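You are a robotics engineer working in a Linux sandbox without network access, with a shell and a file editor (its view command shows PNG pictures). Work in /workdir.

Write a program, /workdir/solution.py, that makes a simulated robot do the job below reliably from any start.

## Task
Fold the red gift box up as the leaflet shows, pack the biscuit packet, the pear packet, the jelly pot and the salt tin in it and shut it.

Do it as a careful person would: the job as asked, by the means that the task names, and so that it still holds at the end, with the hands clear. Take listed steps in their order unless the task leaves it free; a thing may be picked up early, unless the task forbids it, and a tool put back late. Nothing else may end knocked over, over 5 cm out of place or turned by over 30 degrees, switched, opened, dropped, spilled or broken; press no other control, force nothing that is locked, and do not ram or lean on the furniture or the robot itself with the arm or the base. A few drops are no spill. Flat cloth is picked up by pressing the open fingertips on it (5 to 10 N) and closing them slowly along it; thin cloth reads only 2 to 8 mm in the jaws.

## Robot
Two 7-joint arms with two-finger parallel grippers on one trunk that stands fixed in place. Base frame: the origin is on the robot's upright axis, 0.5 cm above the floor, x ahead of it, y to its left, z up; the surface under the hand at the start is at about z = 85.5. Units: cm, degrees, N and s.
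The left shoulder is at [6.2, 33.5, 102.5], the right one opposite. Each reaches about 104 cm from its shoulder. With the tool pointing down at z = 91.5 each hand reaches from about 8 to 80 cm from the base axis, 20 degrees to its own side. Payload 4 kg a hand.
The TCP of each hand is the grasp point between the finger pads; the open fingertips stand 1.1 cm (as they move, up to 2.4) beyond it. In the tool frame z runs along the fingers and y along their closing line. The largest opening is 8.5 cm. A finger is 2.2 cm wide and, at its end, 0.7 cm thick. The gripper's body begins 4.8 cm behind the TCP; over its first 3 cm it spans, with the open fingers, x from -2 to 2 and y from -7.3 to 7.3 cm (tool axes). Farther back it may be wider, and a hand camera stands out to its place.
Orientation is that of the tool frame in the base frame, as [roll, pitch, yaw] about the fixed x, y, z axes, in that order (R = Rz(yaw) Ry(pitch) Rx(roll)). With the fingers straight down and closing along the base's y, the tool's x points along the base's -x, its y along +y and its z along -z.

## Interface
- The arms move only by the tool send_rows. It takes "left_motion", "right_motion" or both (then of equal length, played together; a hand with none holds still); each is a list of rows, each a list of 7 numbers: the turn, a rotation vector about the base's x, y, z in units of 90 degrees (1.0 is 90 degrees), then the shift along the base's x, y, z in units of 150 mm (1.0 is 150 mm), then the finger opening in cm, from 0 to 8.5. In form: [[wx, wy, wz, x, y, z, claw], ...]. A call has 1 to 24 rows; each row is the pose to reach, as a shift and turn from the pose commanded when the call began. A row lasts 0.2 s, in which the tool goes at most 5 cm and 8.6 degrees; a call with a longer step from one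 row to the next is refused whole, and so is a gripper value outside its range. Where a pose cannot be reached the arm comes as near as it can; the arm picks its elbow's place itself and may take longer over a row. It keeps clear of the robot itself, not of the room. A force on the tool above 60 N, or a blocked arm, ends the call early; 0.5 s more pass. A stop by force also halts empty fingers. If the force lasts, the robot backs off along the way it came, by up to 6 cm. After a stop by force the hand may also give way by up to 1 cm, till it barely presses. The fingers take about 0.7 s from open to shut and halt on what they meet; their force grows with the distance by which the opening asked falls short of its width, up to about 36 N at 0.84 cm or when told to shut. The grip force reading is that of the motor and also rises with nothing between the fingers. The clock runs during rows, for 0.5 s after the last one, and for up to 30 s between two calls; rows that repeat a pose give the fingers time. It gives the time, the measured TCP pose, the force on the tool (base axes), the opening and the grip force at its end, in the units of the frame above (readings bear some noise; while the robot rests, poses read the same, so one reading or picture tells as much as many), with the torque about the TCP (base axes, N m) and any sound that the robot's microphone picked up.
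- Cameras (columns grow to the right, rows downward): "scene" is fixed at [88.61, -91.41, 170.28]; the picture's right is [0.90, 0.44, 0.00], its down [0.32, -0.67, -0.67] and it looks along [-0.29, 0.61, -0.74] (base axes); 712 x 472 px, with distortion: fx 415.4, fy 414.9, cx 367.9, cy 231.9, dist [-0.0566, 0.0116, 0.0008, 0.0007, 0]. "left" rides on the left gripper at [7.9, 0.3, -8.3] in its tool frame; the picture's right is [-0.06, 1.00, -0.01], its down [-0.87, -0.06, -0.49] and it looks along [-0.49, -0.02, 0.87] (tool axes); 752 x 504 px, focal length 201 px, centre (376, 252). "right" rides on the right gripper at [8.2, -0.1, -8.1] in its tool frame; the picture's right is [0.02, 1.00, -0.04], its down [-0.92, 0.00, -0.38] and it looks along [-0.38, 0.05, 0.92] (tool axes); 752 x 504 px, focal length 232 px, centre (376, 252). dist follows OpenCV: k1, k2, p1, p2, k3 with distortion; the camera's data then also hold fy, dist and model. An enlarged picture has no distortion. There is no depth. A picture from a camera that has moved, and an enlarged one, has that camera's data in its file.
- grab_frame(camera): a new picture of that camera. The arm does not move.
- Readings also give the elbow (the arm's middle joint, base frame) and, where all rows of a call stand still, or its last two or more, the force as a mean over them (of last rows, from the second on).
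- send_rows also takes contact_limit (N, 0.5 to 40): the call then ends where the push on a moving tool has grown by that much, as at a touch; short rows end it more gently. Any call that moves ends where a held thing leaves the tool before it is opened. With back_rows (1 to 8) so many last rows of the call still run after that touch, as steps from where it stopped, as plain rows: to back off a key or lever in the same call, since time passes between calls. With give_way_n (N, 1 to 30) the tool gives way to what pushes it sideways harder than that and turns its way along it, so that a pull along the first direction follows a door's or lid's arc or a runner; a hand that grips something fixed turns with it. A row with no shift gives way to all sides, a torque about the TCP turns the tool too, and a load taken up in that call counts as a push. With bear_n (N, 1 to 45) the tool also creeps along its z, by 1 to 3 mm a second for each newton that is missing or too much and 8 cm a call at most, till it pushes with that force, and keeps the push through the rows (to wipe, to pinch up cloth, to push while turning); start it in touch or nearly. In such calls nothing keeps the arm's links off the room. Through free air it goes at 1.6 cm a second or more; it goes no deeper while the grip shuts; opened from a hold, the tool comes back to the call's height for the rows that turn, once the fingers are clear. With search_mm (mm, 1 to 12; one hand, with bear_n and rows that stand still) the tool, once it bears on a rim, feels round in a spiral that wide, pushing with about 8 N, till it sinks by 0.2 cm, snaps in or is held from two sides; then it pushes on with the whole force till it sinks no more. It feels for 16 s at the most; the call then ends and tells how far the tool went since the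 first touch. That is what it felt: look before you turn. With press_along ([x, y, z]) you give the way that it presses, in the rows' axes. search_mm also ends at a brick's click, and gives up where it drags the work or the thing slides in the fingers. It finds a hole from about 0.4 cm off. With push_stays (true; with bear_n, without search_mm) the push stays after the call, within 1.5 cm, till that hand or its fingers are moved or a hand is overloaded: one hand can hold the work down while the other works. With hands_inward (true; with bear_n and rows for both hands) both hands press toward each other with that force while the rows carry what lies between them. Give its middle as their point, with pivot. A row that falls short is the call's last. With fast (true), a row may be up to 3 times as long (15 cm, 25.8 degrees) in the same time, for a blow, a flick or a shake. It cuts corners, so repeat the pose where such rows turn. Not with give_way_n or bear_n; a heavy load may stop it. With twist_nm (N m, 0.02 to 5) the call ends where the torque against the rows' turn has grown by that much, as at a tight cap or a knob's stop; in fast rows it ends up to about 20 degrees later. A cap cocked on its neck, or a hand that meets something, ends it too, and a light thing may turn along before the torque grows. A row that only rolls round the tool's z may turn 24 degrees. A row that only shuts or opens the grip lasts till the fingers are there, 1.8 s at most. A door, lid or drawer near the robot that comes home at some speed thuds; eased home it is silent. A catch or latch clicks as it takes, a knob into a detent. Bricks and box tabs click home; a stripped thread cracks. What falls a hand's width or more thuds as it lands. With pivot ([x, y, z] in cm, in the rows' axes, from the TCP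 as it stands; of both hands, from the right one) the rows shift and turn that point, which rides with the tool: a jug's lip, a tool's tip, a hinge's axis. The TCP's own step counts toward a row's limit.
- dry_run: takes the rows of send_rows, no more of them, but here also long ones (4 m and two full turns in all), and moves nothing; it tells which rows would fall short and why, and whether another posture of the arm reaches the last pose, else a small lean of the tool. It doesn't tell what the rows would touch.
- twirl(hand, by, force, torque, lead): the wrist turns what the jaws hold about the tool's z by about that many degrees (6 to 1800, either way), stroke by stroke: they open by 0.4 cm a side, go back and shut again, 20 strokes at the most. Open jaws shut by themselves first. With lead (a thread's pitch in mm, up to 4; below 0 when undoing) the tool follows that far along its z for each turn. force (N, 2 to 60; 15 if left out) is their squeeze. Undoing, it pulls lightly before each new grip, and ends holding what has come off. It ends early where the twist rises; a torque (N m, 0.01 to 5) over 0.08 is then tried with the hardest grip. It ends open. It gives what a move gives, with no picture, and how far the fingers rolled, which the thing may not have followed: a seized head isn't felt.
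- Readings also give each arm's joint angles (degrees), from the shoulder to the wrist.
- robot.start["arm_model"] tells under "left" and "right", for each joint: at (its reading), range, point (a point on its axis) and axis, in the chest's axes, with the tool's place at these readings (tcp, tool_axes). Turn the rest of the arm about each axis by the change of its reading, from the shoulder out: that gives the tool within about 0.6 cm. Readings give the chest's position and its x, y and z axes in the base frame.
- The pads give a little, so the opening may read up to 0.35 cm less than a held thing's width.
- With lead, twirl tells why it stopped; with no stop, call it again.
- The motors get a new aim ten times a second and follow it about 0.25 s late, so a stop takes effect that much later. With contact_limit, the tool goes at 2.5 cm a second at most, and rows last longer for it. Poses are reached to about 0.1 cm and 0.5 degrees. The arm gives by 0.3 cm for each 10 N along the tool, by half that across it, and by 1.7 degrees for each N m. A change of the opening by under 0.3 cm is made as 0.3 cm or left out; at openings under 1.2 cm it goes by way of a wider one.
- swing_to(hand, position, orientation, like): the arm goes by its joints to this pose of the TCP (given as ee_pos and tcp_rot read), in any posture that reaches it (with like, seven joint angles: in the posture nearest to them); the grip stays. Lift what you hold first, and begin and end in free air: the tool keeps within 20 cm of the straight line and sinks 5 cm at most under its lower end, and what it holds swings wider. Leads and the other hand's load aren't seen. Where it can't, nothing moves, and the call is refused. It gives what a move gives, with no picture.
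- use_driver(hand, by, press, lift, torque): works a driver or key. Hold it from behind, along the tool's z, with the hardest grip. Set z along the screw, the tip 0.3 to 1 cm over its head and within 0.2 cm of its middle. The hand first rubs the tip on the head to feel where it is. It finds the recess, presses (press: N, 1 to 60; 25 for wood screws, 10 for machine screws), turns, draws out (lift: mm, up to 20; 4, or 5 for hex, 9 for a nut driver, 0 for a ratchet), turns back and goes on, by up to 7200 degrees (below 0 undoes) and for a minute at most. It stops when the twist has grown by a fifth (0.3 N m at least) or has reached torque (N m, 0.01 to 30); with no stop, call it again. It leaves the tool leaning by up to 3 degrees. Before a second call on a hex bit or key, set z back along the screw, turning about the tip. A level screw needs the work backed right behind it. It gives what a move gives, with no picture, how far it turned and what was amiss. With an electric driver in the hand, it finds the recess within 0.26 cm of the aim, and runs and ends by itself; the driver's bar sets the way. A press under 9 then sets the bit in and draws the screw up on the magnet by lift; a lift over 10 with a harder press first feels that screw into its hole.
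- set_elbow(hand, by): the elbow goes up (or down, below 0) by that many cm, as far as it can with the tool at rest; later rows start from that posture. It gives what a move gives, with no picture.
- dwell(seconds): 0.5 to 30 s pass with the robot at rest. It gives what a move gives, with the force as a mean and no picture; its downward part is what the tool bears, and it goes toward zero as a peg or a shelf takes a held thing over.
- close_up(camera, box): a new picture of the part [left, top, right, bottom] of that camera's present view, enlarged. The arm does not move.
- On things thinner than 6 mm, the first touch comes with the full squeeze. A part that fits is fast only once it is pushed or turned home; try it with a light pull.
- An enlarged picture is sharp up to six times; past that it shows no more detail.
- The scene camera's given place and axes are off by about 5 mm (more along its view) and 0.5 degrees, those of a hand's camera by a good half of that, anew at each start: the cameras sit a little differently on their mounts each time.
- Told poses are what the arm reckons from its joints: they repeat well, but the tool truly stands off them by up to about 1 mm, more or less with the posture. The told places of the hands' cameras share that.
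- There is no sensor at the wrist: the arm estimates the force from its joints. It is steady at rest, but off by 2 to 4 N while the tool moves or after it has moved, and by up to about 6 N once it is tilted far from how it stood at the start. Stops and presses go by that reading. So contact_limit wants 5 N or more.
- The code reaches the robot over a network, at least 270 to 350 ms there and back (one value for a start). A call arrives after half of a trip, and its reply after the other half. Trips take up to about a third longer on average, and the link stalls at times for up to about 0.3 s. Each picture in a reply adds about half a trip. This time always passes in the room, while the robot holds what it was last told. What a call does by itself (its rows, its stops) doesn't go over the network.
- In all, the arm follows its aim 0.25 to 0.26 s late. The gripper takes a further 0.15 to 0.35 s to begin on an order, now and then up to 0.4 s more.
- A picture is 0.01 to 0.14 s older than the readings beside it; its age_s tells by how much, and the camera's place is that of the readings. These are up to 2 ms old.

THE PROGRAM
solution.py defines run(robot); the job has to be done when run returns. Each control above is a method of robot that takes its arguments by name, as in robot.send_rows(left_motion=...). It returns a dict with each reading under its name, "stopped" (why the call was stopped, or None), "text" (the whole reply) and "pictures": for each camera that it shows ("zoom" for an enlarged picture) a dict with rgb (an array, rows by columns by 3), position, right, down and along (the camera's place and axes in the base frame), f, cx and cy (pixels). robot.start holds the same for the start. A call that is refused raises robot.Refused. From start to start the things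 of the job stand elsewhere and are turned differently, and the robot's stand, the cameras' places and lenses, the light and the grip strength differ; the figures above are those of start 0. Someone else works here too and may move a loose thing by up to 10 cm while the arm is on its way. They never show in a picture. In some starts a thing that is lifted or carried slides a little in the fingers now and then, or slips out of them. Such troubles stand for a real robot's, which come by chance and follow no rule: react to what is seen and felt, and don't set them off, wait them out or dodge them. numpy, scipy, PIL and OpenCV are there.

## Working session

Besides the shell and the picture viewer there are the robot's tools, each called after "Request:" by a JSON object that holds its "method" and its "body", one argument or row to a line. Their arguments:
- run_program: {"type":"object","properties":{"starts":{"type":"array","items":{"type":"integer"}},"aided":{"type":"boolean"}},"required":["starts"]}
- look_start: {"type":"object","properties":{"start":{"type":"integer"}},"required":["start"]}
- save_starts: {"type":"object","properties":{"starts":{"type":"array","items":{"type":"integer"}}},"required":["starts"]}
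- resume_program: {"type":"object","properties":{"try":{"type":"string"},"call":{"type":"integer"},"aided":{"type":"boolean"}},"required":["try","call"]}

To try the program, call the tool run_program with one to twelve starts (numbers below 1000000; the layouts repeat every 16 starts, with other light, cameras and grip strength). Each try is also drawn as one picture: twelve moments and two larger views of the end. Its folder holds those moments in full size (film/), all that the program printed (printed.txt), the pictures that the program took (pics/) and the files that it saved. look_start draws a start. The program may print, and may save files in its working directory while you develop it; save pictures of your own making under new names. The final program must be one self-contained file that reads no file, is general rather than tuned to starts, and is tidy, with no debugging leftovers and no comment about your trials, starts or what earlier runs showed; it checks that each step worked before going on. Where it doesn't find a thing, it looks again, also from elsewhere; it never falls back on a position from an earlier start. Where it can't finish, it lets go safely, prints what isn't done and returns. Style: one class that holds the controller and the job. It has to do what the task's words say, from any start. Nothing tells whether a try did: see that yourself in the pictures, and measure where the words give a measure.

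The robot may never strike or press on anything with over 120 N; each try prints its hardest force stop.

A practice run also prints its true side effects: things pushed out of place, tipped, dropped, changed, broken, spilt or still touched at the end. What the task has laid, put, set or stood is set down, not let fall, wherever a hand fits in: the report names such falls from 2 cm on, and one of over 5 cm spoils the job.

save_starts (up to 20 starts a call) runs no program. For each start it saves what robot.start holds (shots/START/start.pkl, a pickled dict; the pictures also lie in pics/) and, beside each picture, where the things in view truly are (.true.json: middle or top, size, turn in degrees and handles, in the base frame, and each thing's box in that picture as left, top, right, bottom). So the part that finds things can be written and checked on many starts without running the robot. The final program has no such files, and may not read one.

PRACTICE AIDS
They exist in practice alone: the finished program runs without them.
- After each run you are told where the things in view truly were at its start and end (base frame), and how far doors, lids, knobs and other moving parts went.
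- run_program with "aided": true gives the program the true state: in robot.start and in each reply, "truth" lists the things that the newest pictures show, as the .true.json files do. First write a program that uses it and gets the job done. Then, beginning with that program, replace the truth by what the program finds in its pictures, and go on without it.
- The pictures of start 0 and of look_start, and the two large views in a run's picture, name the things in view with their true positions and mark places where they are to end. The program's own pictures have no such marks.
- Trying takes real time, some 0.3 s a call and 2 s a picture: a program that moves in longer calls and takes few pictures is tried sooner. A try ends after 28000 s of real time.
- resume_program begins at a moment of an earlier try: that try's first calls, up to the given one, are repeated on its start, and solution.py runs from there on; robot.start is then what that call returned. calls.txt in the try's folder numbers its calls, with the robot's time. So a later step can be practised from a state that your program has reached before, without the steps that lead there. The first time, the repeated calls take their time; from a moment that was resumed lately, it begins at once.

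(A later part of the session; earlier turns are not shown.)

```bash
cd /workdir && cat src/6_shut* src/9_tail* dev/dbg.py build lg res last; diff <(sed -n '/def raise_side/,/def seat_tabs/p' src_bak1/4_fold.py) /dev/null | sed 's/^< //'
```

```text
    # Shutting the lid

    def lid_place(self, lid, radius=LID, tuck=0.0, tuck_radius=0.0, off=0.1):
        """A place on the outer face of the lid or its flap; the lid's angle counts from upright."""
        return LID_HINGE + rotation(-V, lid) @ [0, 0, radius] + rotation(-V, lid + tuck) @ [off, 0, tuck_radius]

    def lower_lid(self):
        """Push the lid over from behind, so that it comes to rest half shut."""
        def at(place):
            return relaxed("right", self.at(place, tool(0, 20, -120), corner=(-PAD, 0)))

        self.travel("right", at([-2, -10, 24]), at([14, 0, 24]))
        self.move("right", at([14, 0, 14.5]))
        self.move("right", *[at(self.lid_place(a, 10)) for a in range(-22, 84, 15)], step=0.7)
        self.wait()
        self.move("right", *[at(self.lid_place(a, 10)) for a in (65, 50, 35, 20)], at([6, 0, 19]), step=1.0)
        self.folds["lid"] = 51.0

    def lid_tool(self):
        """The left tool's axes for work on the lid, in the box frame."""
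        return self.axes.T @ relaxed("left", self.at([-3, 0, 16], tool(0, 20, 120)))[1]

    def tuck_in(self, deeper):
        """One right finger backs the box while a left one curls the flap in behind the front wall."""
        def at(lid, tuck, radius=3.0, off=0.1 - deeper):
            return self.at(self.lid_place(lid, LID, tuck, radius, off), self.lid_tool(), corner=(PAD, 0))

        stops = [self.at([u, 0, z], tool(0, 20, -90)) for u, z in ((8.7, 14), (8.7, 3), (7.5, 3))]
        self.travel("right", stops[0])
        self.move("right", *stops, step=1.5)
        self.travel("left", at(50, 62, off=5))
        self.move("left", *[at(*angles) for angles in ((50, 62), (54, 70), (58, 80), (59, 95), (60, 109), (66, 109),
                                                       (71, 109), (72, 100), (72, 90))], step=0.5)
        self.move("left", at(72, 90, 3, 1.5), at(72, 90, -6, 1.5), step=1.5)
        self.move("right", *stops[1::-1], step=2.0)
        self.folds.update(lid=76.0, tuck=95.0)

    def press_lid(self):
        def at(lid):
            return self.at(self.lid_place(lid, 11), self.lid_tool(), corner=(-PAD, 0))

        self.travel("left", at(50))
        self.move("left", *[at(a) for a in (70, 78, 84, 88, 90, 92)], step=0.5)
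        self.wait()
        self.move("left", at(50), step=1.5)
        self.folds.update(lid=91.0, tuck=88.0)

    def lid_angle(self):
        self.park("right")
        self.park("left")
        self.look("left right", "lid")
        return self.folds["lid"]

    def shut(self):
        self.lid_angle()
        for deeper in (0, 0.3, 0.6, 0.3):
            if self.folds["lid"] < 40:
                self.lower_lid()
                if self.lid_angle() < 40:
                    continue
            self.tuck_in(deeper)
            if self.lid_angle() > 68:
                self.press_lid()
                if self.lid_angle() > 86:
                    return
        self.require(False, "the lid doesn't stay shut")

    # The job

    def give_up(self):
        """Set down what is held and take both hands off."""
        with contextlib.suppress(self.robot.Refused):
            if self.held:
                self.set_down(shifted(self.aim["left"], (self.table - fingertip(self.aim["left"])[2]) * UP))
            for hand in SIDE:
                self.let_go(hand, max(2.5, self.aim[hand][2]))

    def run(self):
        steps = {"find the box": self.survey, "fold its walls": self.fold_walls, "crease its lid": self.crease_lid,
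                 "make room for packing": self.make_room,
                 **{f"pack the {name}": functools.partial(self.pack, name) for name in KINDS},
                 "shut the box": self.shut}
        try:
            for what, step in steps.items():
                step()
                self.done.append(what)
        except (RuntimeError, self.robot.Refused) as trouble:
            self.give_up()
            print(f"Stopped: {trouble}. Not done: {', '.join(what for what in steps if what not in self.done)}.")
        else:
            print("The box is folded, packed and shut.")


def run(robot):
    GiftBoxJob(robot).run()

# ---- practice harness ----
import pickle, sys, traceback
SH={'front wall':'front','back wall':'back','lid':'lid','tuck flap':'tuck'}
for _s in ('left','right'):
    SH.update({f'{_s} front ear':f'{_s} front ear',f'{_s} back ear':f'{_s} back ear',f'{_s} outer wall':f'{_s} wall',f'{_s} wall top':f'{_s} rim',f'{_s} inner wall':f'{_s} lining',f'{_s} lid wing':f'{_s} wing'})
AB={'front':'FW','back':'BW','lid':'LID','tuck':'TF'}
for _s in ('left','right'):
    AB.update({f'{_s} {k}':_s[0].upper()+v for k,v in (('front ear','FE'),('back ear','BE'),('wall','O'),('rim','T'),('lining','I'),('wing','W'))})
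class Spy:
    def __init__(s,robot,job): s.r=robot; s.j=job; s.start=robot.start; s.Refused=robot.Refused; s.n=0
    def __getattr__(s,k):
        def f(**kw):
            r=getattr(s.r,k)(**kw); s.n+=1; s.j.spy(k,kw,r); return r
        return f
class Dbg(GiftBoxJob):
    TRUTH=False
    def __init__(s,robot):
        s.lf=open('log.txt','w',buffering=1); s.tf={}; s.tb=None; s.ti={}; s.recs=[]; s.shown={}; s.raw=[]
        super().__init__(Spy(robot,s)); s.absorb(robot.start)
    def log(s,*a): print(*a,file=s.lf)
    def absorb(s,r):
        s.fresh={SH.get(t['name'][13:],t['name']) for t in r.get('truth',[])}
        for t in r.get('truth',[]):
            if t['name']=='red gift box': s.tb=np.array([*t['centre'][:2],wrapped(t['yaw']+90),t['centre'][2],t['tilt']])
            elif t['name'][13:] in SH: s.tf[SH[t['name'][13:]]]=t['now']
            elif t['name'] in ('biscuit packet','pear packet','jelly pot','salt tin'): s.ti[t['name']]=t
    def spy(s,k,kw,r):
        s.absorb(r)
        st=[f.name for f in traceback.extract_stack() if f.name not in ('f','spy','run','<module>','<lambda>','<listcomp>','move','fold_until','snap','go','fold_walls','fold_side','crease_lid','_run_code','_run_module_as_main','fn','<genexpr>','pack','shut')][-2:]
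        o=f"{s.robot.n} {'/'.join(st)}"
        for h in SIDE:
            if (f'{h}_motion' in kw or kw.get('hand')==h) and s.box is not None:
                old,s.reply=s.reply,r
                o+=f" {h[0]}{s.local(fingertip(s.measured(h))).round(1).tolist()} F{s.force(h).round().astype(int).tolist()} g{s.gap(h)}"+(f"/{r[h+'_gripper_force']}" if s.gap(h)>1 and r[h+'_gripper_force']>1 else '')+f" D{stretch(h,s.measured(h)):.0f} J{np.round(r[h+'_joint angles']).astype(int).tolist()}"
                s.reply=old
        for n,a in s.tf.items():
            if abs(a-s.shown.get(n,0))>1.5: o+=f' {AB[n]}={a:.0f}'; s.shown[n]=a
        if s.tb is not None and s.box is not None:
            d=np.r_[s.local(np.r_[s.tb[:2],0])[:2],s.tb[2]-s.box[2]]
            if max(abs(d)/[0.2,0.2,1.2])>1 or s.tb[4]>1: o+=f' box{d.round(1).tolist()}t{s.tb[4]:.0f}'
        for n,t in s.ti.items():
            c=np.r_[t['centre'],t['tilt']/10,t['yaw']/15]
            if n in s.shown and s.box is not None and np.abs(c-s.shown[n]).max()>0.15: o+=f" {n[:4]}{s.local(c[:3]).round(1).tolist()}y{wrapped(2*(t['yaw']-s.box[2]))/2:.0f}t{t['tilt']}"; s.shown[n]=c
            s.shown.setdefault(n,c)
        if r.get('stopped'): o+=f" !STOP {r['stopped'][:70]}"
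        for l in r['text'].split('\n'):
            if k in('send_rows','dwell') and not l.startswith(('left_','right_','clock','chest')) and 'joints allow' not in l and 'stopped' not in l: o+=' !'+(l if len(l)<130 else l[:25]+'..'+l[-100:])
        s.log(o.replace(', ',','))
        if r.get('pictures') and k=='grab_frame':
            p=dict(r['pictures'][kw['camera']]); p['rgb']=cv2.imencode('.png',np.asarray(p['rgb'],np.uint8))[1]; s.raw.append((kw['camera'],p))
    def state(s): return pickle.loads(pickle.dumps({'things':{k:tuple(v) for k,v in s.things.items()},**{k:getattr(s,k) for k in ('aim','unloaded','clicks','mount','table','box','blank','folds','done','held','locked')}}))
    def rec(s,kind,state,**kw):
        s.recs.append(dict(kind=kind,n=s.robot.n,state=state,raw=s.raw,tb=s.tb,tf=dict(s.tf),fresh=set(s.fresh),ti=dict(s.ti),**kw)); s.raw=[]
    def err(s):
        return None if s.tb is None else np.r_[s.local(np.r_[s.tb[:2],0])[:2],s.tb[2]-s.box[2]].round(2).tolist()
    def survey(s):
        super().survey(); s.rec('survey',s.state())
        s.log('SURVEY',s.box.round(1),s.err(),'dz',None if s.tb is None else round(s.table-s.tb[3]+0.1,2),{k:v.round(2).tolist() for k,v in s.mount.items() if k!='scene'})
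    def locate(s,views,doubtful):
        st=s.state(); super().locate(views,doubtful); s.rec('locate',st,doubtful=doubtful,after=s.state())
        s.log('LOOK',s.err(),'moved',(s.box-st['box']).round(1).tolist(),[(AB[n],round(s.folds[n]),s.tf.get(n) if n in s.fresh else None) for n in doubtful])
        if s.TRUTH and s.tb is not None:
            if max(abs(np.array(s.err()))/[0.2,0.2,1.2])>1: s.box=s.tb[:3].copy()
            s.folds.update({n:s.tf[n] for n in doubtful if n in s.tf})
    def terr(s,n,t):
        q=s.ti.get(n)
        return f"{n[:4]}{s.local(t.top).round(1).tolist()}" if not q else f"{n[:4]}{(t.top-np.r_[q['centre'][:2],q['foot_top_z'][1]]).round(2).tolist()}L{t.length-q['size'][0]:.2f}"+(f"y{wrapped(2*(t.yaw-q['yaw']))/2:.0f}" if KINDS[n].slim<1 else '')
    def sight_things(s,spot):
        r=super().sight_things(spot); s.rec('sight',s.state()); s.log('SIGHT',*[s.terr(n,s.things[n]) for n in r]); return r
    def unmoved(s,n,tol):
        r=super().unmoved(n,tol); s.rec('unmoved',s.state(),name=n); s.log('UNMOVED',r,s.terr(n,s.things[n])); return r
    def in_hand(s,n):
        r=super().in_hand(n); s.rec('hand',s.state(),name=n); s.log('INHAND',None if r is None else np.round(r,2)); return r
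    def fit(s,views,loose,cameras=()):
        r=super().fit(views,loose,cameras)
        if cameras: s.log('FIT',[int(x) for x in r])
        return r
    def give_up(s):
        s.log(traceback.format_exc()); s.rec('fail',s.state()); super().give_up()
    def go(s,fn):
        try: fn()
        except Exception as e: s.log(traceback.format_exc()); print('FAILED',repr(e))
        s.rec('end',s.state()); pickle.dump(s.recs,open('recs.pkl','wb'))
def run(robot):
    j=Dbg(robot); j.go(j.run)
#!/bin/bash
cd /workdir; cat src/*.py > dev/main.py; if [ "$1" = final ]; then cp dev/main.py solution.py; else cat dev/main.py dev/dbg.py "$@" > solution.py; fi; python3 -m py_compile solution.py
#!/bin/bash
# ./lg RUNDIRPREFIX from to
awk -v a=$2 -v b=$3 '{ if ($1 ~ /^[0-9]+$/) n=$1; if (n>=a && n<=b) print }' /workdir/runs/$1*/log.txt | sed -e "s/ J\[[^]]*\]/${J:+&}/; s/_run_module_as_main.//" | grep -Ev '^[0-9]+ [a-z_/]*( box[^ ]*)?$' | cut -c1-${W:-170}
#!/usr/bin/env python3
# usage: ./res RUNDIR N 'code using j'   -> builds solution.py that resumes with the state recorded at call N
import sys,pickle,base64,subprocess
sys.path.insert(0,'/workdir/dev')
import ov
recs=ov.load(sys.argv[1]); n=int(sys.argv[2])
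r=[r for r in recs if r['n']==n]
if not r: sys.exit(str([(r['n'],r['kind']) for r in recs if abs(r['n']-n)<25]))
r=r[-1]; st=dict(r.get('after',r['state'])); st['things']={k:tuple(v) for k,v in st['things'].items()}
body='\n'.join('        '+l for l in sys.argv[3].split('\n'))
open('/workdir/dev/_res.py','w').write(f'''
def run(robot):
    import base64
    j=Dbg(robot); j.robot.n={n}
    for k,v in pickle.loads(base64.b64decode({base64.b64encode(pickle.dumps(st))!r})).items(): setattr(j,k,v)
    j.things={{k:Thing(*v) for k,v in j.things.items()}}
    def fn():
{body}
    j.go(fn)
''')
subprocess.run(['/workdir/build','dev/_res.py'])
#!/bin/bash
ls -d /workdir/runs/* | tail -${1:-1} | head -1
1,45d0
    def raise_side(self, hand):
        """The other hand tips the box so that a finger gets under the side panel and stands it up."""
        s, holder = SIDE[hand], OTHER[hand]
        axes = rotation(V, -10) @ tool(-90 * s, 45, 90 * s)

        def at(radius, angle):
            return self.at([1, s * (10.2 + radius * cos(angle)), radius * sin(angle)], axes, corner=(PAD, 0))

        self.travel(hand, relaxed(hand, self.at([-2, 21 * s, 12], tool(0, 30, 130 * s))), self.at([1, 24 * s, 9], axes))
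        edge, axis = self.point([0, -10.05 * s, 0]), s * self.axes[:, 0]
        self.ease(holder)
        self.move(holder, *arc(self.aim[holder], edge, axis, 15, 2))
        self.move(hand, *[self.at([1, s * v, z], axes) for v, z in ((24, 6.5), (22, 4.5), (19, 2.8))], step=1.0)
        self.move(holder, *arc(self.aim[holder], edge, axis, -15, 2))
        self.press(holder, 15)
        self.crease(hand, [at(*p) for p in ((9, 30), (8.5, 40), (8, 50), (7.5, 60), (6.5, 70), (5.3, 80), (5, 92))],
                    [at(6.5, 70), at(9, 50), at(14, 40)])

    def roll_side(self, hand):
        """One open finger rolls the lining over the ears; then both squeeze it onto the wall."""
        s, wide = SIDE[hand], 4.2

        def at(v, z, lean, gap=wide, pitch=None):
            axes = rotation(-V, pitch or fitting) @ tool(0, lean, 90 * s)
            return self.at([1, s * v, z], axes, gap, (0, s * gap / 2))

        fitting = next((a for a in range(22, 36) if stretch(hand, at(6, 2.6, 0, pitch=a)) < FARTHEST + 1), 36)
        self.travel(hand, at(22, 8, 30))
        self.folds[f"{hand} wall"], held = 52.0, self.box
        self.look(hand, f"{hand} wall")
        self.box = held
        if self.folds[f"{hand} wall"] < 38:
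            return False
        self.move(hand, at(18.5, 5.8, 30), *[at(10.4 + 9.8 * cos(a), 9.8 * sin(a), 30) for a in range(45, 86, 10)],
                  step=1.0)
        self.move(hand, *[at(10.4 - 4 * cos(a), 6 + 4 * sin(a), 30) for a in (70, 50, 30, 10, 0)], step=0.5)
        self.move(hand, *[at(10.25 - wide * cos(a), z, a) for a, z in ((20, 4.8), (10, 3.7), (0, 2.6))],
                  step=0.5, turn=3.0)
        for gap in (3.4, 2.6, 1.8, 1.2, 0.3):
            self.move(hand, *[at(10.25 - max(gap, 0.5), 2.2, 0, gap)] * 2)
        doubled = 0.5 < self.gap(hand) < 0.9
        self.let_go(hand)
        return doubled

    def seat_tabs(self, hand):
```

```bash
cd /workdir && grep -n "raise_side" runs/045_start42/log.txt | head -3; W=200 ./lg 045_start42 0 400 | grep -v "^[0-9]* \(travel\|park/travel\|measure_blank/travel\)" | sed -n 1,130p
```

```text
97:86 raise_side/ease r[4.9,-9.8,2.4] F[-1,1,1] g0.2 D33 J[66,23,56,131,17,14,-62] BW=88 LBE=90 box[0.4,-0.1,1.5]t2
98:87 raise_side/travel l[0.1,21.0,12.3] F[1,-1,2] g0.0 D67 J[3,52,-37,49,-3,79,87] LID=-1 box[0.1,-0.3,1.5]t2
99:88 raise_side/travel l[-0.3,21.9,12.7] F[0,-1,0] g0.0 D68 J[3,54,-40,45,0,83,100] box[0.1,-0.3,1.5]t2
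7 feel_table/travel r[0.0,-0.0,3.5] F[1,0,1] g0.0 D50
8 measure_blank/feel_table r[0.1,0.0,0.6] F[1,0,3] g0.0 D49 !STOP stopped in row 12 (right hand): the force on the tool changed by as mu
9 feel_table/press r[0.1,0.0,0.6] F[2,0,7] g0.0 D48
10 let_go/ease r[0.1,-0.0,0.2] F[1,1,4] g0.0 D49
11 feel_table/let_go r[0.0,-0.1,10.2] F[1,1,1] g0.0 D53
FIT [226, 222, 198, 264, 187, 198]
SURVEY [ 49.6 -19.5 -31.7] [0.04, -0.01, -0.34] dz 0.02 {'left': [-0.03, 0.22, 0.17, 0.05, 0.41, -0.55, -0.3], 'right': [-0.04, -0.01, -0.07, 0.13, -0.1, -0.23, -0.18]}
20 pin/travel l[5.0,7.5,8.1] F[0,1,3] g0.0 D71
21 pin l[5.0,7.5,1.2] F[0,0,2] g0.0 D70
LOOK [0.1, -0.0, -0.36] moved [-0.1, 0.0, 0.0] []
24 pin/press l[4.9,7.5,0.6] F[4,-2,14] g0.0 D69
25 pry/travel r[-13.7,5.5,8.0] F[1,1,0] g0.0 D50
26 raise_front/pry r[-12.9,5.6,0.0] F[-10,0,7] g0.0 D47
27 raise_front/pry r[-12.9,5.6,0.0] F[-19,0,8] g0.0 D47
28 raise_front/pry r[-11.4,5.4,3.9] F[-12,-3,8] g0.0 D49 FW=42 box[0.2,-0.0,0.6]t0
29 raise_front r[-12.5,5.6,3.3] F[1,0,1] g0.0 D48 FW=35 box[0.2,-0.0,0.6]t0
30 raise_front/crease r[-3.2,-1.8,2.5] F[-9,-2,11] g0.0 D46 FW=148 RFE=-18 LFE=-18 box[0.2,-0.0,0.6]t0
31 crease/wait FW=153 RFE=-42 LFE=-42 box[0.2,-0.0,0.6]t0
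32 raise_front/crease r[-11.1,-1.7,9.0] F[1,0,0] g0.0 D46 FW=91 RFE=-20 LFE=-20 box[0.2,-0.0,0.6]t0
LOOK [0.04, 0.01, -0.18] moved [0.1, -0.1, 0.8] [('FW', 90, 90.6)]
34 sweep_ear/travel r[-10.5,-11.0,10.6] F[0,1,1] g0.0 D41
35 sweep_ear/crease r[-1.5,-10.0,2.6] F[1,0,1] g0.0 D42 RFE=109
36 sweep_ear/crease r[-2.9,-6.5,2.6] F[2,0,1] g0.0 D43 FW=85 RFE=154
38 sweep_ear/crease r[-3.8,-13.7,8.9] F[1,1,0] g0.0 D42 RFE=91
LOOK [0.1, 0.04, -0.32] moved [-0.1, -0.0, 1.1] [('RFE', 90, 90.7)]
40 pry/travel r[8.2,-17.3,8.0] F[-1,1,1] g0.0 D49
41 raise_right_back_ear/pry r[8.3,-16.6,0.0] F[0,-12,9] g0.0 D46
42 raise_right_back_ear/pry r[8.3,-15.1,3.8] F[1,-5,4] g0.0 D48 RBE=43
43 raise_right_back_ear/crease r[8.2,-6.9,2.2] F[1,0,2] g0.0 D51 RBE=153
45 raise_right_back_ear/crease r[8.3,-15.1,9.0] F[0,1,0] g0.0 D50 RBE=90
LOOK [0.01, 0.05, -0.41] moved [0.1, -0.1, 0.1] [('RBE', 90, 90.5)]
47 let_go/ease l[4.8,7.6,0.6] F[2,1,18] g0.0 D69
48 let_go l[4.2,9.9,8.4] F[0,-1,1] g0.0 D71 box[-0.3,0.1,0.6]t0
49 pin/travel l[-0.9,4.1,8.1] F[-1,1,0] g0.0 D66 box[-0.3,0.1,0.6]t0
50 pin l[-0.9,4.2,1.2] F[0,-1,1] g0.0 D64 box[-0.3,0.1,0.6]t0
LOOK [-0.09, 0.04, 0.54] moved [-0.1, 0.2, 0.1] []
53 pin/press l[-0.9,4.1,0.7] F[3,-1,12] g0.0 D63
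54 raise_back/travel r[11.5,-9.8,6.5] F[0,0,1] g6.08 D68
55 raise_back r[8.5,-9.8,2.4] F[0,1,0] g6.08 D64
56 raise_back/grip r[8.2,-9.8,1.9] F[0,1,-1] g0.2 D64
57 raise_back r[5.3,-9.8,2.8] F[1,0,5] g0.2 D33 BW=66
59 raise_back r[6.7,-9.8,2.9] F[-3,-1,4] g0.2 D49 BW=32 box[-0.2,0.1,-0.5]t0
60 raise_back/grip r[6.7,-9.9,3.4] F[0,1,1] g6.0 D49 box[-0.2,0.1,-0.5]t0
61 raise_back r[7.0,-9.8,8.4] F[0,0,1] g6.0 D52 box[-0.2,0.1,-0.5]t0
LOOK [-0.04, 0.03, -0.12] moved [-0.1, 0.1, -0.3] [('BW', 31, 31.3)]
64 raise_back/travel r[9.4,-9.8,7.7] F[0,0,0] g6.0 D63
65 raise_back r[7.1,-9.7,3.2] F[1,0,1] g6.0 D60
66 raise_back/grip r[6.9,-9.8,2.7] F[1,0,1] g0.2 D60
67 let_go/ease l[-0.8,4.1,0.8] F[0,0,8] g0.0 D64
68 raise_back/let_go l[-1.0,6.4,9.7] F[1,-1,0] g0.0 D66
70 raise_back r[4.3,-9.7,2.2] F[2,0,6] g0.2 D33 BW=90 box[0.2,0.3,-1.1]t0
71 raise_back/press r[4.2,-9.7,2.1] F[0,-3,31] g0.2 D32 BW=92 box[0.2,0.3,-1.1]t0
LOOK [0.51, 0.1, 0.97] moved [-0.2, 0.3, -2.1] [('BW', 89, 91.8)]
73 sweep_ear/travel l[-12.0,13.4,10.1] F[-1,0,2] g0.0 D51 box[0.5,0.1,1.0]t0
74 sweep_ear/crease l[-1.5,10.1,2.6] F[-1,1,1] g0.0 D58 LFE=104 RO=2 box[0.5,0.1,1.0]t0
75 sweep_ear/crease l[-2.9,6.6,2.6] F[1,0,2] g0.0 D57 LFE=155 box[0.5,0.1,1.0]t0
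76 crease/wait FW=82 LFE=152 box[0.5,0.1,1.0]t0
77 sweep_ear/crease l[-3.6,13.6,9.0] F[1,0,0] g0.0 D58 LFE=90 box[0.5,0.1,1.0]t0
LOOK [0.19, 0.09, 0.42] moved [0.3, -0.2, 0.6] [('LFE', 90, 89.7)]
80 sweep_ear/travel l[6.4,17.8,8.9] F[0,-2,0] g0.0 D65
81 sweep_ear/crease l[2.6,12.6,3.3] F[2,1,2] g0.0 D56 LBE=68
82 sweep_ear/crease l[3.1,6.5,3.3] F[-1,0,1] g0.0 D60 LID=-3 LBE=152
84 sweep_ear/crease l[3.8,13.6,8.9] F[-1,-1,2] g0.0 D60 LBE=96
LOOK [0.22, -0.04, 1.48] moved [-0.1, 0.1, -1.1] [('LBE', 90, 96.3)]
86 raise_side/ease r[4.9,-9.8,2.4] F[-1,1,1] g0.2 D33 BW=88 LBE=90 box[0.4,-0.1,1.5]t2
87 raise_side/travel l[0.1,21.0,12.3] F[1,-1,2] g0.0 D67 LID=-1 box[0.1,-0.3,1.5]t2
88 raise_side/travel l[-0.3,21.9,12.7] F[0,-1,0] g0.0 D68 box[0.1,-0.3,1.5]t2
89 raise_side/travel l[-0.3,21.9,12.7] F[0,0,1] g0.0 D68 box[0.1,-0.3,1.5]t2
90 raise_side r[4.9,-10.4,2.4] F[-1,1,2] g0.2 D27 RO=12 RT=2 RBE=88 box[0.5,-0.4,0.5]t15
91 raise_side/press r[4.8,-10.5,1.9] F[-1,0,9] g0.2 D26 RO=15 BW=91 box[0.5,-0.4,0.5]t15
92 raise_side/crease l[-0.3,11.7,11.8] F[1,2,4] g0.0 D65 RO=13 LO=75 LT=-13 LI=-14 box[0.6,-0.3,0.5]t13
93 raise_side/crease l[-0.1,9.9,10.3] F[-2,11,13] g0.0 D64 LFE=95 RO=9 LO=91 LT=-3 LBE=117 LI=-35 box[0.7,-0.8,0.5]t9
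94 crease/wait LW=-2 box[0.6,-1.0,0.5]t9
95 raise_side/crease l[-0.4,18.5,16.1] F[1,0,2] g0.0 D68 RO=15 LO=51 LI=-16 box[0.4,-0.6,1.5]t15
96 raise_side/ease r[4.7,-10.4,2.0] F[1,0,1] g0.2 D27 box[0.2,-0.5,1.5]t15
97 raise_side r[4.8,-9.8,2.2] F[0,0,2] g0.2 D33 RO=4 box[0.4,0.1,0.5]t1
98 raise_side/press r[4.6,-9.8,1.9] F[0,-1,13] g0.2 D32 box[0.3,0.0,0.5]t0
99 roll_side/travel l[1.3,22.4,7.8] F[0,-1,1] g4.24 D60 box[0.3,0.0,0.5]t0
LOOK [0.22, 0.1, 0.96] moved [0.1, -0.1, -0.5] [('LO', 42, None)]
101 roll_side l[1.4,13.0,8.8] F[0,1,-1] g4.2 D59 LFE=90 LO=87 LT=3 LBE=90 LI=-2 box[0.3,0.0,0.5]t1
102 roll_side l[1.4,8.3,5.0] F[-1,1,5] g4.28/1.3 D58 LO=90 LT=16 LI=85 LW=-3 box[0.3,0.0,0.5]t0
103 roll_side l[1.0,8.1,2.5] F[0,-2,2] g4.24 D57 LT=13 LI=123 box[0.3,0.0,0.5]t0
104 roll_side l[1.0,8.5,2.1] F[1,-4,0] g3.48/1.5 D57 LI=131 box[0.3,0.0,0.5]t1
105 roll_side l[1.0,9.0,2.2] F[0,-3,1] g2.56/2.2 D57 LT=25 LI=129 box[0.3,0.1,0.5]t1
106 roll_side l[1.0,9.4,2.2] F[-1,0,1] g1.72/3.6 D57 LT=37 LI=128 box[0.3,0.1,0.5]t1
107 roll_side l[1.0,9.6,2.2] F[0,-2,2] g1.28/3.3 D57 LT=42 box[0.3,0.1,0.5]t1
108 roll_side l[1.0,10.0,2.1] F[0,-2,2] g0.6 D57 LT=51 box[0.3,0.1,0.5]t1
109 let_go/grip l[1.0,9.8,2.3] F[0,-2,2] g2.52 D57 LT=43 LI=122 box[0.3,0.1,0.5]t0
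110 roll_side/let_go l[-0.5,9.9,11.8] F[1,0,2] g2.52 D59 LFE=88 LT=23 LI=75 LW=-1 box[0.3,0.1,0.5]t0
LOOK [0.41, 0.31, -0.02] moved [-0.2, -0.1, 0.5] []
112 seat_tabs/travel l[1.0,9.8,8.8] F[1,-2,0] g0.0 D56 LO=52 box[0.4,0.3,-0.0]t0
113 seat_tabs/grip l[1.0,9.8,8.8] F[1,-2,0] g0.0 D56 box[0.4,0.3,-0.0]t0
114 seat_tabs l[1.0,9.8,6.8] F[-1,-3,3] g0.0 D55 LT=26 LI=89 box[0.4,0.3,-0.0]t0
115 seat_tabs/press l[1.0,9.8,6.7] F[0,-2,7] g0.0 D54 box[0.4,0.3,-0.0]t0
117 seat_tabs/ease l[0.9,9.8,6.7] F[1,-3,4] g0.0 D55 box[0.4,0.3,-0.0]t0
118 seat_tabs/press l[0.9,9.7,6.6] F[1,-3,13] g0.0 D54 LFE=91 box[0.4,0.3,-0.0]t0
119 seat_tabs/wait LI=91 box[0.4,0.3,-0.0]t0
120 seat_tabs/ease l[0.9,9.8,6.6] F[2,-2,8] g0.0 D54 box[0.4,0.3,-0.0]t0
121 seat_tabs/press l[0.9,9.7,6.5] F[4,-3,19] g0.0 D53 box[0.4,0.3,-0.0]t0
123 seat_tabs/ease l[0.9,9.8,6.5] F[3,-2,13] g0.0 D54 box[0.4,0.3,-0.0]t0
124 seat_tabs/let_go l[-1.5,10.0,14.9] F[1,-3,0] g0.0 D56 LT=23 LI=75 box[0.4,0.3,-0.0]t0
LOOK [0.33, 0.19, 0.41] moved [0.1, 0.1, -0.4] []
126 seat_tabs/travel l[1.0,9.7,8.8] F[1,-1,1] g0.0 D56 box[0.3,0.2,0.4]t0
127 seat_tabs/grip l[0.9,9.8,8.8] F[1,-2,1] g0.0 D56 box[0.3,0.2,0.4]t0
128 seat_tabs l[0.9,9.8,6.8] F[-1,-1,2] g0.0 D55 LT=26 LI=90 box[0.3,0.2,0.4]t0
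129 seat_tabs/press l[0.9,9.8,6.5] F[1,-3,6] g0.0 D55 LI=91 box[0.3,0.2,0.4]t0
131 seat_tabs/ease l[0.8,9.8,6.5] F[0,-2,4] g0.0 D55 box[0.3,0.2,0.4]t0
132 seat_tabs/press l[0.8,9.8,6.4] F[2,-2,14] g0.0 D54 box[0.3,0.2,0.4]t0
134 seat_tabs/ease l[0.8,9.8,6.5] F[1,-3,8] g0.0 D55 box[0.3,0.2,0.4]t0
135 seat_tabs/press l[0.8,9.8,6.4] F[2,-3,20] g0.0 D54 box[0.3,0.2,0.4]t0
136 seat_tabs/wait LFE=94 box[0.3,0.2,0.4]t0
137 seat_tabs/ease l[0.8,9.8,6.4] F[2,-2,12] g0.0 D54 box[0.3,0.2,0.4]t0
138 seat_tabs/let_go l[-1.5,9.9,15.1] F[1,-2,1] g0.0 D57 LI=75 box[0.3,0.2,0.4]t0
LOOK [0.29, 0.25, 0.21] moved [0.0, -0.1, 0.2] []
140 seat_tabs/travel l[1.1,9.9,8.9] F[0,-1,0] g0.0 D56 LFE=90 LT=23 box[0.3,0.2,0.2]t0
141 seat_tabs/grip l[1.0,9.8,8.8] F[0,-2,1] g0.0 D56 box[0.3,0.2,0.2]t0
142 seat_tabs l[1.0,9.9,6.9] F[0,-2,2] g0.0 D55 LT=26 LI=89 box[0.3,0.2,0.2]t0
143 seat_tabs/press l[0.9,9.9,6.5] F[2,-1,5] g0.0 D54 LI=91 box[0.3,0.2,0.2]t0
145 seat_tabs/ease l[0.9,9.9,6.5] F[1,-1,4] g0.0 D55 box[0.3,0.2,0.2]t0
146 seat_tabs/press l[0.8,9.8,6.5] F[1,-2,13] g0.0 D54 LFE=92 box[0.3,0.2,0.2]t0
148 seat_tabs/ease l[0.8,9.9,6.5] F[2,-2,8] g0.0 D54 LFE=94 box[0.3,0.2,0.2]t0
149 seat_tabs/press l[0.8,9.8,6.4] F[2,-1,21] g0.0 D53 box[0.3,0.2,0.2]t0
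151 seat_tabs/ease l[0.8,9.9,6.4] F[2,0,13] g0.0 D54 box[0.3,0.2,0.2]t0
152 seat_tabs/let_go l[-1.6,10.0,14.8] F[0,-3,0] g0.0 D56 LT=23 LI=75 box[0.3,0.2,0.2]t0
Traceback (most recent call last):
  File "solution.py", line 1261, in run
    step()
    ~~~~^^
  File "solution.py", line 886, in fold_walls
    self.fold_side("left")
```

```bash
cd /workdir && W=200 ./lg 040_start0 0 400 | grep -E "raise_side|roll_side" | head -48; ls runs/045_start42 runs/045_start42/film
```

```text
99 fold_side/raise_side/travel l[0.9,23.8,8.9] F[2,2,3] g0.0 D47 FW=88
100 fold_side/raise_side/travel l[0.9,24.0,9.1] F[2,2,3] g0.0 D47
101 fold_walls/fold_side/raise_side r[4.1,-10.2,1.8] F[0,0,3] g0.22 D30 RO=15 RBE=88 box[-0.1,-0.2,0.7]t15
102 fold_walls/fold_side/raise_side l[0.9,19.0,2.8] F[2,2,3] g0.0 D45 box[-0.1,-0.2,0.7]t15
103 fold_walls/fold_side/raise_side r[4.1,-9.8,1.8] F[-1,-3,4] g0.22 D32 LO=21 RO=1 LT=8 LI=7
104 fold_side/raise_side/press r[4.1,-9.8,1.8] F[-3,-2,15] g0.22 D32
105 fold_side/raise_side/crease l[1.1,10.9,4.3] F[3,5,4] g0.0 D46 LFE=90 LO=90 LT=1 LI=1 LBE=91
107 fold_side/raise_side/crease l[1.0,21.7,8.3] F[2,0,2] g0.0 D46
108 fold_side/roll_side/travel l[1.3,23.8,7.1] F[1,0,2] g4.25 D41
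110 fold_walls/fold_side/roll_side l[1.3,13.1,8.8] F[2,0,3] g4.25 D42 LO=85 LBE=89 box[-0.5,0.0,-4.1]t0
111 fold_walls/fold_side/roll_side l[1.3,8.3,5.1] F[2,0,4] g4.25 D43 LFE=93 LO=90 LT=78 LI=17 box[-0.5,0.0,-4.1]t0
112 fold_walls/fold_side/roll_side l[1.0,8.2,2.6] F[-1,-2,2] g4.25 D52 LFE=90 LT=101 LI=35 box[-0.5,0.0,-4.1]t0
113 fold_walls/fold_side/roll_side l[1.0,8.5,2.2] F[0,-2,0] g3.46/1.1 D52 LI=44 box[-0.5,0.0,-4.1]t0
114 fold_walls/fold_side/roll_side l[0.9,9.0,2.2] F[0,-2,2] g2.66 D51 LI=53 box[-0.4,0.0,-4.1]t0
115 fold_walls/fold_side/roll_side l[1.0,9.4,2.1] F[-1,-2,1] g1.87/2.2 D51 LI=64 box[-0.4,0.1,-4.1]t0
116 fold_walls/fold_side/roll_side l[0.9,9.6,2.2] F[-1,-4,2] g1.4/7.3 D51 LT=84 LI=87 box[-0.4,0.1,-4.1]t0
117 fold_walls/fold_side/roll_side l[0.9,9.9,2.2] F[-1,-5,2] g0.76 D50 LT=74 LI=106 box[-0.4,0.1,-4.1]t0
118 roll_side/let_go/grip l[1.0,10.0,2.2] F[-1,-3,1] g2.48 D51 LT=82 LI=97 box[-0.4,0.1,-4.1]t0
119 fold_side/roll_side/let_go l[-0.6,9.9,12.0] F[1,-2,0] g2.48 D54 BW=88 box[-0.4,0.1,-4.1]t0
147 fold_side/raise_side/travel r[1.0,-24.0,8.9] F[1,1,-2] g0.0 D46
148 fold_side/raise_side/ease l[-2.3,10.0,2.9] F[1,-2,2] g0.65 D38
149 fold_walls/fold_side/raise_side l[-2.3,10.7,2.9] F[0,-2,1] g0.65 D33 box[-0.1,0.5,0.8]t14
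150 fold_walls/fold_side/raise_side r[1.0,-19.0,2.7] F[0,0,-2] g0.0 D43 box[0.0,0.4,0.8]t14
151 fold_walls/fold_side/raise_side l[-2.2,10.0,2.9] F[0,-2,1] g0.65 D38 RO=19 RT=8 RI=7
152 fold_side/raise_side/press l[-2.2,9.9,2.9] F[1,-1,13] g0.65 D38
153 fold_side/raise_side/crease r[1.1,-10.9,4.1] F[0,-2,-2] g0.0 D42 RO=90 RT=1 RI=1 RBE=90
155 fold_side/raise_side/crease r[1.1,-21.8,8.2] F[1,0,-1] g0.0 D45
156 fold_side/roll_side/travel r[1.4,-23.8,7.0] F[1,0,-1] g4.25 D39
158 fold_walls/fold_side/roll_side r[1.4,-13.1,8.8] F[0,0,0] g4.25 D40 RO=86 box[-0.2,-0.0,0.1]t0
159 fold_walls/fold_side/roll_side r[1.3,-8.3,5.0] F[0,0,0] g4.25 D39 RO=90 LT=90 RT=85 RI=12 box[-0.2,0.1,1.1]t0
160 fold_walls/fold_side/roll_side r[1.0,-8.2,2.6] F[-1,0,2] g4.25 D45 RT=104 RI=32 box[-0.2,-0.0,0.1]t0
161 fold_walls/fold_side/roll_side r[1.0,-8.6,2.1] F[0,1,1] g3.49 D44 RI=42 box[-0.2,-0.0,0.1]t0
162 fold_walls/fold_side/roll_side r[0.9,-9.0,2.1] F[0,1,0] g2.59 D44 RI=51 box[-0.2,-0.0,0.1]t0
163 fold_walls/fold_side/roll_side r[1.0,-9.3,2.1] F[0,2,1] g1.84/1.7 D44 RT=101 RI=63 box[-0.3,-0.1,0.1]t0
164 fold_walls/fold_side/roll_side r[1.0,-9.6,2.1] F[0,2,0] g1.4/7.5 D44 RT=84 RI=86 box[-0.3,-0.1,0.1]t0
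165 fold_walls/fold_side/roll_side r[1.0,-9.9,2.2] F[1,0,0] g0.65 D44 RT=74 RI=106 box[-0.2,-0.1,0.1]t0
166 roll_side/let_go/grip r[0.9,-9.9,2.2] F[0,-1,0] g2.48 D44 RT=84 RI=96 box[-0.2,-0.0,0.1]t0
167 fold_side/roll_side/let_go r[-0.5,-9.9,11.9] F[0,-1,0] g2.48 D47 LI=90 box[-0.2,-0.0,0.1]t0
runs/045_start42:
calls.txt
film
film.png
log.txt
pics
printed.txt
recs.pkl
solution.py

runs/045_start42/film:
00_0s.png
01_23s.png
02_41s.png
03_69s.png
04_103s.png
05_127s.png
06_154s.png
07_184s.png
08_224s.png
09_288s.png
10_338s.png
11_376s.png
```

```bash
cd /workdir && for s in 35 46 36; do echo == $s; W=200 ./lg 045_start$s 0 400 | grep -E "raise_side|roll_side" | head -21 | cut -d' ' -f1,3- ; done
```

```text
== 35
86 r[3.9,-10.0,1.2] F[0,1,-2] g0.19 D27 BW=88 LBE=90 box[-0.1,-0.1,-0.7]t2
87 l[-0.3,21.9,12.7] F[-3,0,-1] g0.0 D69 box[-3.8,-3.0,-0.7]t2
88 r[4.0,-10.4,1.3] F[0,1,-1] g0.19 D26 RO=13 box[0.0,-0.6,-0.7]t15
89 r[3.9,-10.5,0.8] F[-1,0,9] g0.19 D25 RO=15 BW=91 box[-0.0,-0.7,-1.7]t15
90 l[-0.4,11.7,11.9] F[-5,2,5] g0.0 D69 LO=72 RO=13 LT=-11 LI=-12 box[0.0,-0.6,-1.7]t13
91 l[-0.5,9.0,9.5] F[-3,4,1] g0.0 D69 LO=88 RO=15 LT=1 LI=1 box[0.1,-0.7,-1.7]t15
93 l[-0.4,18.5,16.0] F[-1,2,0] g0.0 D70 LO=49 box[0.1,-0.7,-1.7]t15
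94 r[3.9,-10.5,0.8] F[0,2,2] g0.19 D25 box[0.1,-0.7,-1.7]t15
95 r[4.2,-9.8,1.8] F[0,1,-3] g0.19 D31 RO=4 BW=86 RBE=88 box[0.4,0.3,-2.7]t5
96 r[3.9,-9.9,0.7] F[1,0,10] g0.19 D30 RO=0 BW=92 box[0.3,0.2,-2.7]t0
97 l[1.2,22.4,7.8] F[-2,-1,1] g4.19 D64 box[0.3,0.2,-2.7]t0
99 l[1.3,13.0,8.7] F[-3,1,0] g4.19 D64 LO=85 LT=5 LI=4 box[0.3,0.2,-2.7]t1
100 l[1.3,8.4,5.2] F[-1,4,4] g4.25/1.3 D63 LFE=92 LO=90 LT=30 LI=70 LW=-3 box[0.3,0.2,-2.7]t0
101 l[1.0,8.2,2.8] F[2,2,3] g4.28/2.6 D63 LT=26 LI=109 box[0.3,0.2,-2.7]t0
102 l[0.8,8.6,2.3] F[-2,2,2] g3.56/6.5 D63 LFE=90 LT=28 LI=117 box[0.3,0.2,-2.7]t0
103 l[0.8,8.9,2.3] F[-1,1,1] g2.88/8.9 D63 LT=32 LI=119 box[0.3,0.2,-2.7]t0
104 l[0.9,9.4,2.2] F[-1,1,2] g1.95/6.8 D63 LT=42 box[0.3,0.2,-2.7]t0
105 l[0.9,10.0,2.2] F[-1,3,2] g0.81 D63 LT=50 LI=128 box[0.3,0.2,-2.7]t0
106 l[0.8,10.0,2.2] F[-2,1,3] g0.68 D63 LT=53 LI=126 box[0.2,0.2,-2.7]t0
108 l[-0.5,9.9,11.9] F[1,0,0] g2.48 D64 LT=26 LI=74 LW=-2 box[0.3,0.2,-2.7]t0
== 46
87 r[4.4,-9.8,1.8] F[1,0,11] g0.19 D29 BW=90 LBE=90
88 l[-0.3,22.0,12.8] F[0,-2,1] g0.0 D70
89 r[4.4,-10.3,1.8] F[-1,0,9] g0.19 D28 RO=15 box[-0.1,-0.4,0.4]t15
90 r[4.4,-10.3,1.8] F[-1,-1,12] g0.19 D28 box[-0.0,-0.5,0.4]t15
91 l[-0.3,11.7,11.9] F[-1,2,5] g0.0 D70 RO=14 LO=75 LT=-14 LI=-16 box[-0.1,-0.4,0.4]t13
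92 l[0.1,9.8,10.6] F[-3,12,14] g0.0 D70 LFE=97 RO=10 LO=91 LT=-0 LI=-41 RBE=88 LBE=117 box[0.0,-0.9,0.4]t10
94 l[-0.3,18.5,16.1] F[0,-1,1] g0.0 D69 RO=15 LI=-18 RBE=91 box[-0.3,-1.0,2.4]t15
95 r[4.3,-10.5,1.8] F[0,-3,6] g0.19 D28 box[-0.5,-1.0,3.4]t15
96 r[4.1,-10.0,1.8] F[1,-5,0] g0.19 D29 RO=4 box[-0.7,-0.5,3.4]t0
97 r[4.1,-9.9,1.8] F[-1,-4,13] g0.19 D28 BW=92 RBE=93 box[-0.7,-0.5,3.4]t0
98 l[1.3,22.6,7.9] F[-1,-1,1] g4.25 D64 box[-0.7,-0.5,3.4]t0
100 l[1.5,13.1,8.8] F[-2,1,1] g4.2 D66 LO=86 LT=4 LI=-6 LBE=90 LW=-3 box[-0.7,-0.5,3.4]t1
101 l[1.4,8.2,5.0] F[-2,0,2] g4.25 D66 LFE=90 LO=90 LT=14 LI=91 box[-0.7,-0.5,3.4]t0
102 l[2.0,9.2,4.2] F[-2,13,15] g4.25/1.4 D70 LT=12 LI=124 box[-0.5,-0.6,2.4]t0
103 l[1.9,9.3,4.1] F[-1,9,17] g3.48/1.2 D70 LI=133 LW=-4 box[-0.5,-0.6,2.4]t0
104 l[1.9,9.3,4.0] F[0,6,17] g2.59 D70 LI=140 box[-0.5,-0.6,2.4]t0
105 l[1.7,9.2,3.9] F[2,1,16] g1.92/4.8 D69 LT=18 box[-0.5,-0.6,2.4]t0
106 l[1.7,9.2,3.9] F[2,-3,14] g1.37/5.7 D69 LT=25 LI=138 box[-0.5,-0.6,2.4]t0
107 l[1.7,9.3,3.9] F[2,-4,14] g0.67 D69 LT=47 LI=130 box[-0.5,-0.6,2.4]t0
109 l[-0.5,9.9,11.9] F[0,-2,3] g2.47 D72 LT=20 LI=80 LW=-1 box[-0.5,-0.6,2.4]t0
== 36
98 r[3.9,-9.7,1.6] F[1,0,8] g0.19 D34 LBE=90
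99 l[-0.4,21.9,12.8] F[0,0,0] g0.0 D58
100 r[3.8,-10.1,1.6] F[-2,1,5] g0.19 D36 RO=15 box[-0.2,-0.1,-0.2]t15
101 r[3.8,-10.1,1.5] F[-1,2,12] g0.19 D36 RBE=88 box[-0.2,-0.2,-0.2]t15
102 l[-0.4,11.7,12.0] F[0,3,3] g0.0 D63 LO=77 LT=-14 LI=-15 RO=13 box[-0.2,-0.1,-0.2]t13
103 l[0.1,10.1,10.9] F[-4,21,16] g0.0 D63 LO=84 LT=-22 LI=-10 RO=10 LW=3 box[0.1,-1.4,-1.2]t10
105 l[-0.5,18.5,16.2] F[0,0,0] g0.0 D61 LT=-9 LI=-5 RO=15 box[-0.2,-0.6,-0.2]t14
106 r[3.8,-10.2,1.5] F[0,-4,5] g0.19 D36 RBE=90 box[-0.4,-0.4,0.8]t15
107 r[4.0,-9.9,2.0] F[-1,-1,1] g0.19 D34 RO=3 BW=90 LW=1 box[0.0,0.1,-0.2]t2
108 r[3.9,-9.8,1.5] F[1,0,12] g0.19 D34 BW=92
109 l[1.2,22.4,7.8] F[-1,1,-1] g4.16 D54
111 l[1.6,13.5,8.7] F[2,8,-1] g4.56 D57 LO=90 LT=-51 LI=2 box[-0.1,0.1,-0.2]t2
112 l[1.5,8.7,6.5] F[-7,12,16] g4.32/2.6 D59 LT=-27 LI=-7 LW=-4
113 l[2.1,9.0,6.0] F[2,20,35] g4.24/2.1 D69 LT=-15 LI=11 LBE=93
114 l[2.2,9.1,6.0] F[0,3,3] g3.48 D69 LT=-12 LI=7 !STOP stopped in row 2 (left hand): the arm was blocked; the commanded pose  !stops so far: 1
115 l[2.3,9.4,5.9] F[0,3,3] g2.59 D69 !STOP stopped in row 3 (left hand): the arm was blocked; the commanded pose  !stops so far: 2
116 l[2.2,9.7,5.8] F[0,3,2] g1.81 D70 box[-0.3,0.1,-0.2]t0 !STOP stopped in row 3 (left hand): the arm was blocked; the commanded pose  !stops so far: 3
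117 l[2.4,10.0,5.7] F[16,6,36] g1.27/2.6 D69 LT=-14 box[-0.3,0.1,-0.2]t0 !stops so far: 3
118 l[2.4,10.3,5.6] F[12,8,38] g1.05/17.9 D69 LI=3 box[-0.3,0.1,-0.2]t0 !stops so far: 3
120 l[-0.4,9.9,11.9] F[0,1,0] g2.48 D70 LT=-5 LI=4 box[-0.5,0.1,0.8]t0 !stops so far: 3
121 r[3.7,-9.8,1.5] F[-3,-3,5] g0.19 D34 LW=-2 box[-0.5,0.1,0.8]t0 !stops so far: 3
```

```bash
cd /workdir && for s in 35 46 39 43 36; do echo == $s; W=200 ./lg 045_start$s 20 112 | grep -E "FW=" | sed -E 's/^([0-9]+) .*(FW=[-0-9]+).*/\1:\2/' | tr '\n' ' '; echo; done; for s in 39 43; do echo == $s; W=200 ./lg 045_start$s 0 400 | grep -E "raise_side|roll_side" | head -21 | cut -d' ' -f1,3- ; done;  W=200 ./lg 040_start0 20 112 | grep -E "FW=" | sed -E 's/^([0-9]+) .*(FW=[-0-9]+).*/\1:\2/' | tr '\n' ' '
```

```text
== 35
28:FW=41 29:FW=36 30:FW=148 31:FW=152 32:FW=90 36:FW=86 75:FW=79 
== 46
28:FW=41 29:FW=36 30:FW=149 31:FW=153 32:FW=91 36:FW=85 51:FW=80 54:FW=78 76:FW=86 77:FW=84 
== 39
29:FW=41 30:FW=36 31:FW=148 32:FW=153 33:FW=90 37:FW=84 99:FW=90 
== 43
28:FW=40 29:FW=36 30:FW=149 31:FW=153 32:FW=91 36:FW=81 75:FW=88 
== 36
28:FW=41 29:FW=37 30:FW=148 31:FW=152 32:FW=90 36:FW=79 
== 39
98 r[4.2,-9.9,1.0] F[1,1,6] g0.21 D33 BW=90 LBE=90
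99 l[0.1,20.9,12.3] F[-2,1,0] g0.0 D46 FW=90
100 l[-0.4,21.9,12.7] F[-1,1,1] g0.0 D47
101 r[4.2,-10.2,1.0] F[1,3,5] g0.21 D31 RFE=90 RO=15 box[0.1,-0.4,0.1]t15
102 r[4.2,-10.2,1.0] F[1,2,10] g0.21 D31 box[0.0,-0.5,0.1]t16
103 l[-0.3,11.6,11.8] F[-3,6,4] g0.0 D48 LO=75 RO=13 LT=-14 LI=-14 box[0.1,-0.4,0.1]t13
104 l[-0.0,9.9,10.2] F[-3,19,15] g0.0 D48 LFE=117 RFE=86 LO=91 RO=9 LT=14 LI=-51 RBE=85 LBE=117 box[0.2,-0.7,-0.9]t9
106 l[-0.3,18.4,16.1] F[0,0,0] g0.0 D49 RO=15 LT=2 LI=-25 RBE=88 box[0.1,-1.1,0.1]t15
107 r[4.1,-10.6,1.0] F[0,-2,5] g0.21 D31 box[-0.1,-0.9,1.1]t15
108 r[4.3,-10.1,1.5] F[-2,0,0] g0.21 D34 RO=4 BW=88 box[0.3,-0.3,0.1]t2
109 r[4.1,-10.1,1.0] F[-1,0,11] g0.21 D33 RO=1 BW=92 box[0.1,-0.3,0.1]t0
110 l[1.3,22.4,7.8] F[0,1,1] g4.2 D40 box[0.1,-0.3,0.1]t0
112 l[1.4,13.0,8.8] F[-2,2,0] g4.2 D42 LFE=90 LO=86 LT=8 LI=-10 LBE=90 LW=-2 box[0.2,-0.4,0.1]t1
113 l[1.4,8.2,5.1] F[0,2,3] g4.2 D42 LO=90 LT=17 LI=85 box[0.2,-0.4,0.1]t0
114 l[1.0,8.0,2.7] F[-3,2,2] g4.2 D50 LT=13 LI=125 box[0.2,-0.4,-0.9]t0
115 l[0.9,8.4,2.2] F[-1,0,0] g3.43 D50 LI=135 box[0.2,-0.4,-0.9]t0
116 l[1.0,8.8,2.2] F[2,1,1] g2.62 D50 LI=142 box[0.2,-0.4,-0.9]t0
117 l[1.0,9.1,2.1] F[0,-3,0] g1.78/1.5 D49 LT=27 LI=137 box[0.2,-0.3,-0.9]t0
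118 l[0.9,9.4,2.1] F[0,-4,-1] g1.29/2.2 D49 LT=38 LI=134
119 l[0.9,9.7,2.0] F[-1,-2,-1] g0.63 D49 LT=53 LI=127
121 l[-0.5,9.8,11.9] F[-1,-1,-2] g2.55 D52 LT=25 LI=79
== 43
87 r[4.0,-9.7,0.9] F[-2,-2,3] g0.19 D33 BW=90
88 l[-0.4,21.8,12.7] F[0,-2,2] g0.0 D45
89 l[-0.3,21.8,12.7] F[0,-1,1] g0.0 D45
90 r[4.0,-10.0,1.0] F[-3,2,5] g0.19 D38 RO=15 box[0.1,-0.3,0.3]t15
91 r[4.0,-10.0,1.0] F[0,1,11] g0.19 D38 box[0.1,-0.3,0.3]t15
92 l[-0.4,11.5,11.8] F[-1,0,5] g0.0 D53 LO=78 LT=-14 LI=-16 RO=13 RBE=89 box[0.0,-0.1,0.3]t13
93 l[-0.4,9.6,10.3] F[-2,18,14] g0.0 D54 LFE=117 LO=91 LT=41 LI=-79 LBE=117 RO=9 box[0.0,-0.8,0.3]t9
95 l[-0.3,18.5,16.3] F[0,-1,2] g0.0 D50 LT=26 LI=-47 RO=14 box[-0.0,-1.0,0.3]t14
96 r[3.9,-10.2,1.0] F[-2,-3,1] g0.19 D38 box[-0.2,-0.6,1.3]t15
97 r[4.3,-10.0,1.8] F[-1,-1,0] g0.19 D33 BW=87 RO=2 box[0.7,-0.1,-1.7]t4
98 r[4.0,-10.0,0.9] F[0,-1,11] g0.19 D32 BW=92 RO=-0 box[0.4,0.1,-1.7]t0
99 l[1.3,22.4,7.9] F[-1,1,1] g4.19 D46 box[0.4,0.1,-1.7]t0
101 l[1.3,13.0,9.2] F[-2,2,6] g4.67 D49 LFE=95 LT=27 LI=-66 LBE=90 LW=-3 box[0.4,0.0,-1.7]t0
102 l[1.8,8.1,7.7] F[5,4,26] g6.4/7.0 D53 LT=96 LI=-98 LBE=94 box[0.3,0.0,-1.7]t0
103 l[1.8,7.9,7.3] F[-2,4,7] g6.78/8.6 D58 LT=98 LI=-90 LBE=93 box[0.3,0.0,-1.7]t0 !STOP stopped in row 4 (left hand): the held thing left the tool; the comman
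104 l[1.7,7.5,6.1] F[11,-13,37] g7.36/8.6 D70 LFE=92 LT=103 LI=-65 LBE=91 box[0.2,0.1,-1.7]t0
105 l[1.7,7.7,6.1] F[11,-18,36] g7.3/9.0 D69 LFE=90 LO=89 box[0.2,0.2,-0.7]t0
106 l[1.6,9.4,5.1] F[7,10,32] g7.49/9.2 D68 LO=70 LT=168 LI=-105 box[0.2,0.2,-0.7]t0
107 l[1.7,9.7,5.0] F[7,10,29] g7.55/9.0 D68 LO=66 LI=-102 box[0.2,0.2,-0.7]t0
108 l[1.6,9.9,4.9] F[7,9,28] g7.55/9.4 D68 LO=64 LT=170 box[0.2,0.2,-0.7]t0
110 l[-0.0,9.7,8.6] F[-1,1,2] g5.28/2.2 D69 LO=54 LT=107 LI=-46 box[-0.1,0.2,0.3]t0 !STOP stopped in row 5 (left hand): the held thing left the tool; the comman
27:FW=42 28:FW=36 29:FW=148 30:FW=153 31:FW=91 35:FW=85 84:FW=91 85:FW=84 86:FW=81 99:FW=88 
```

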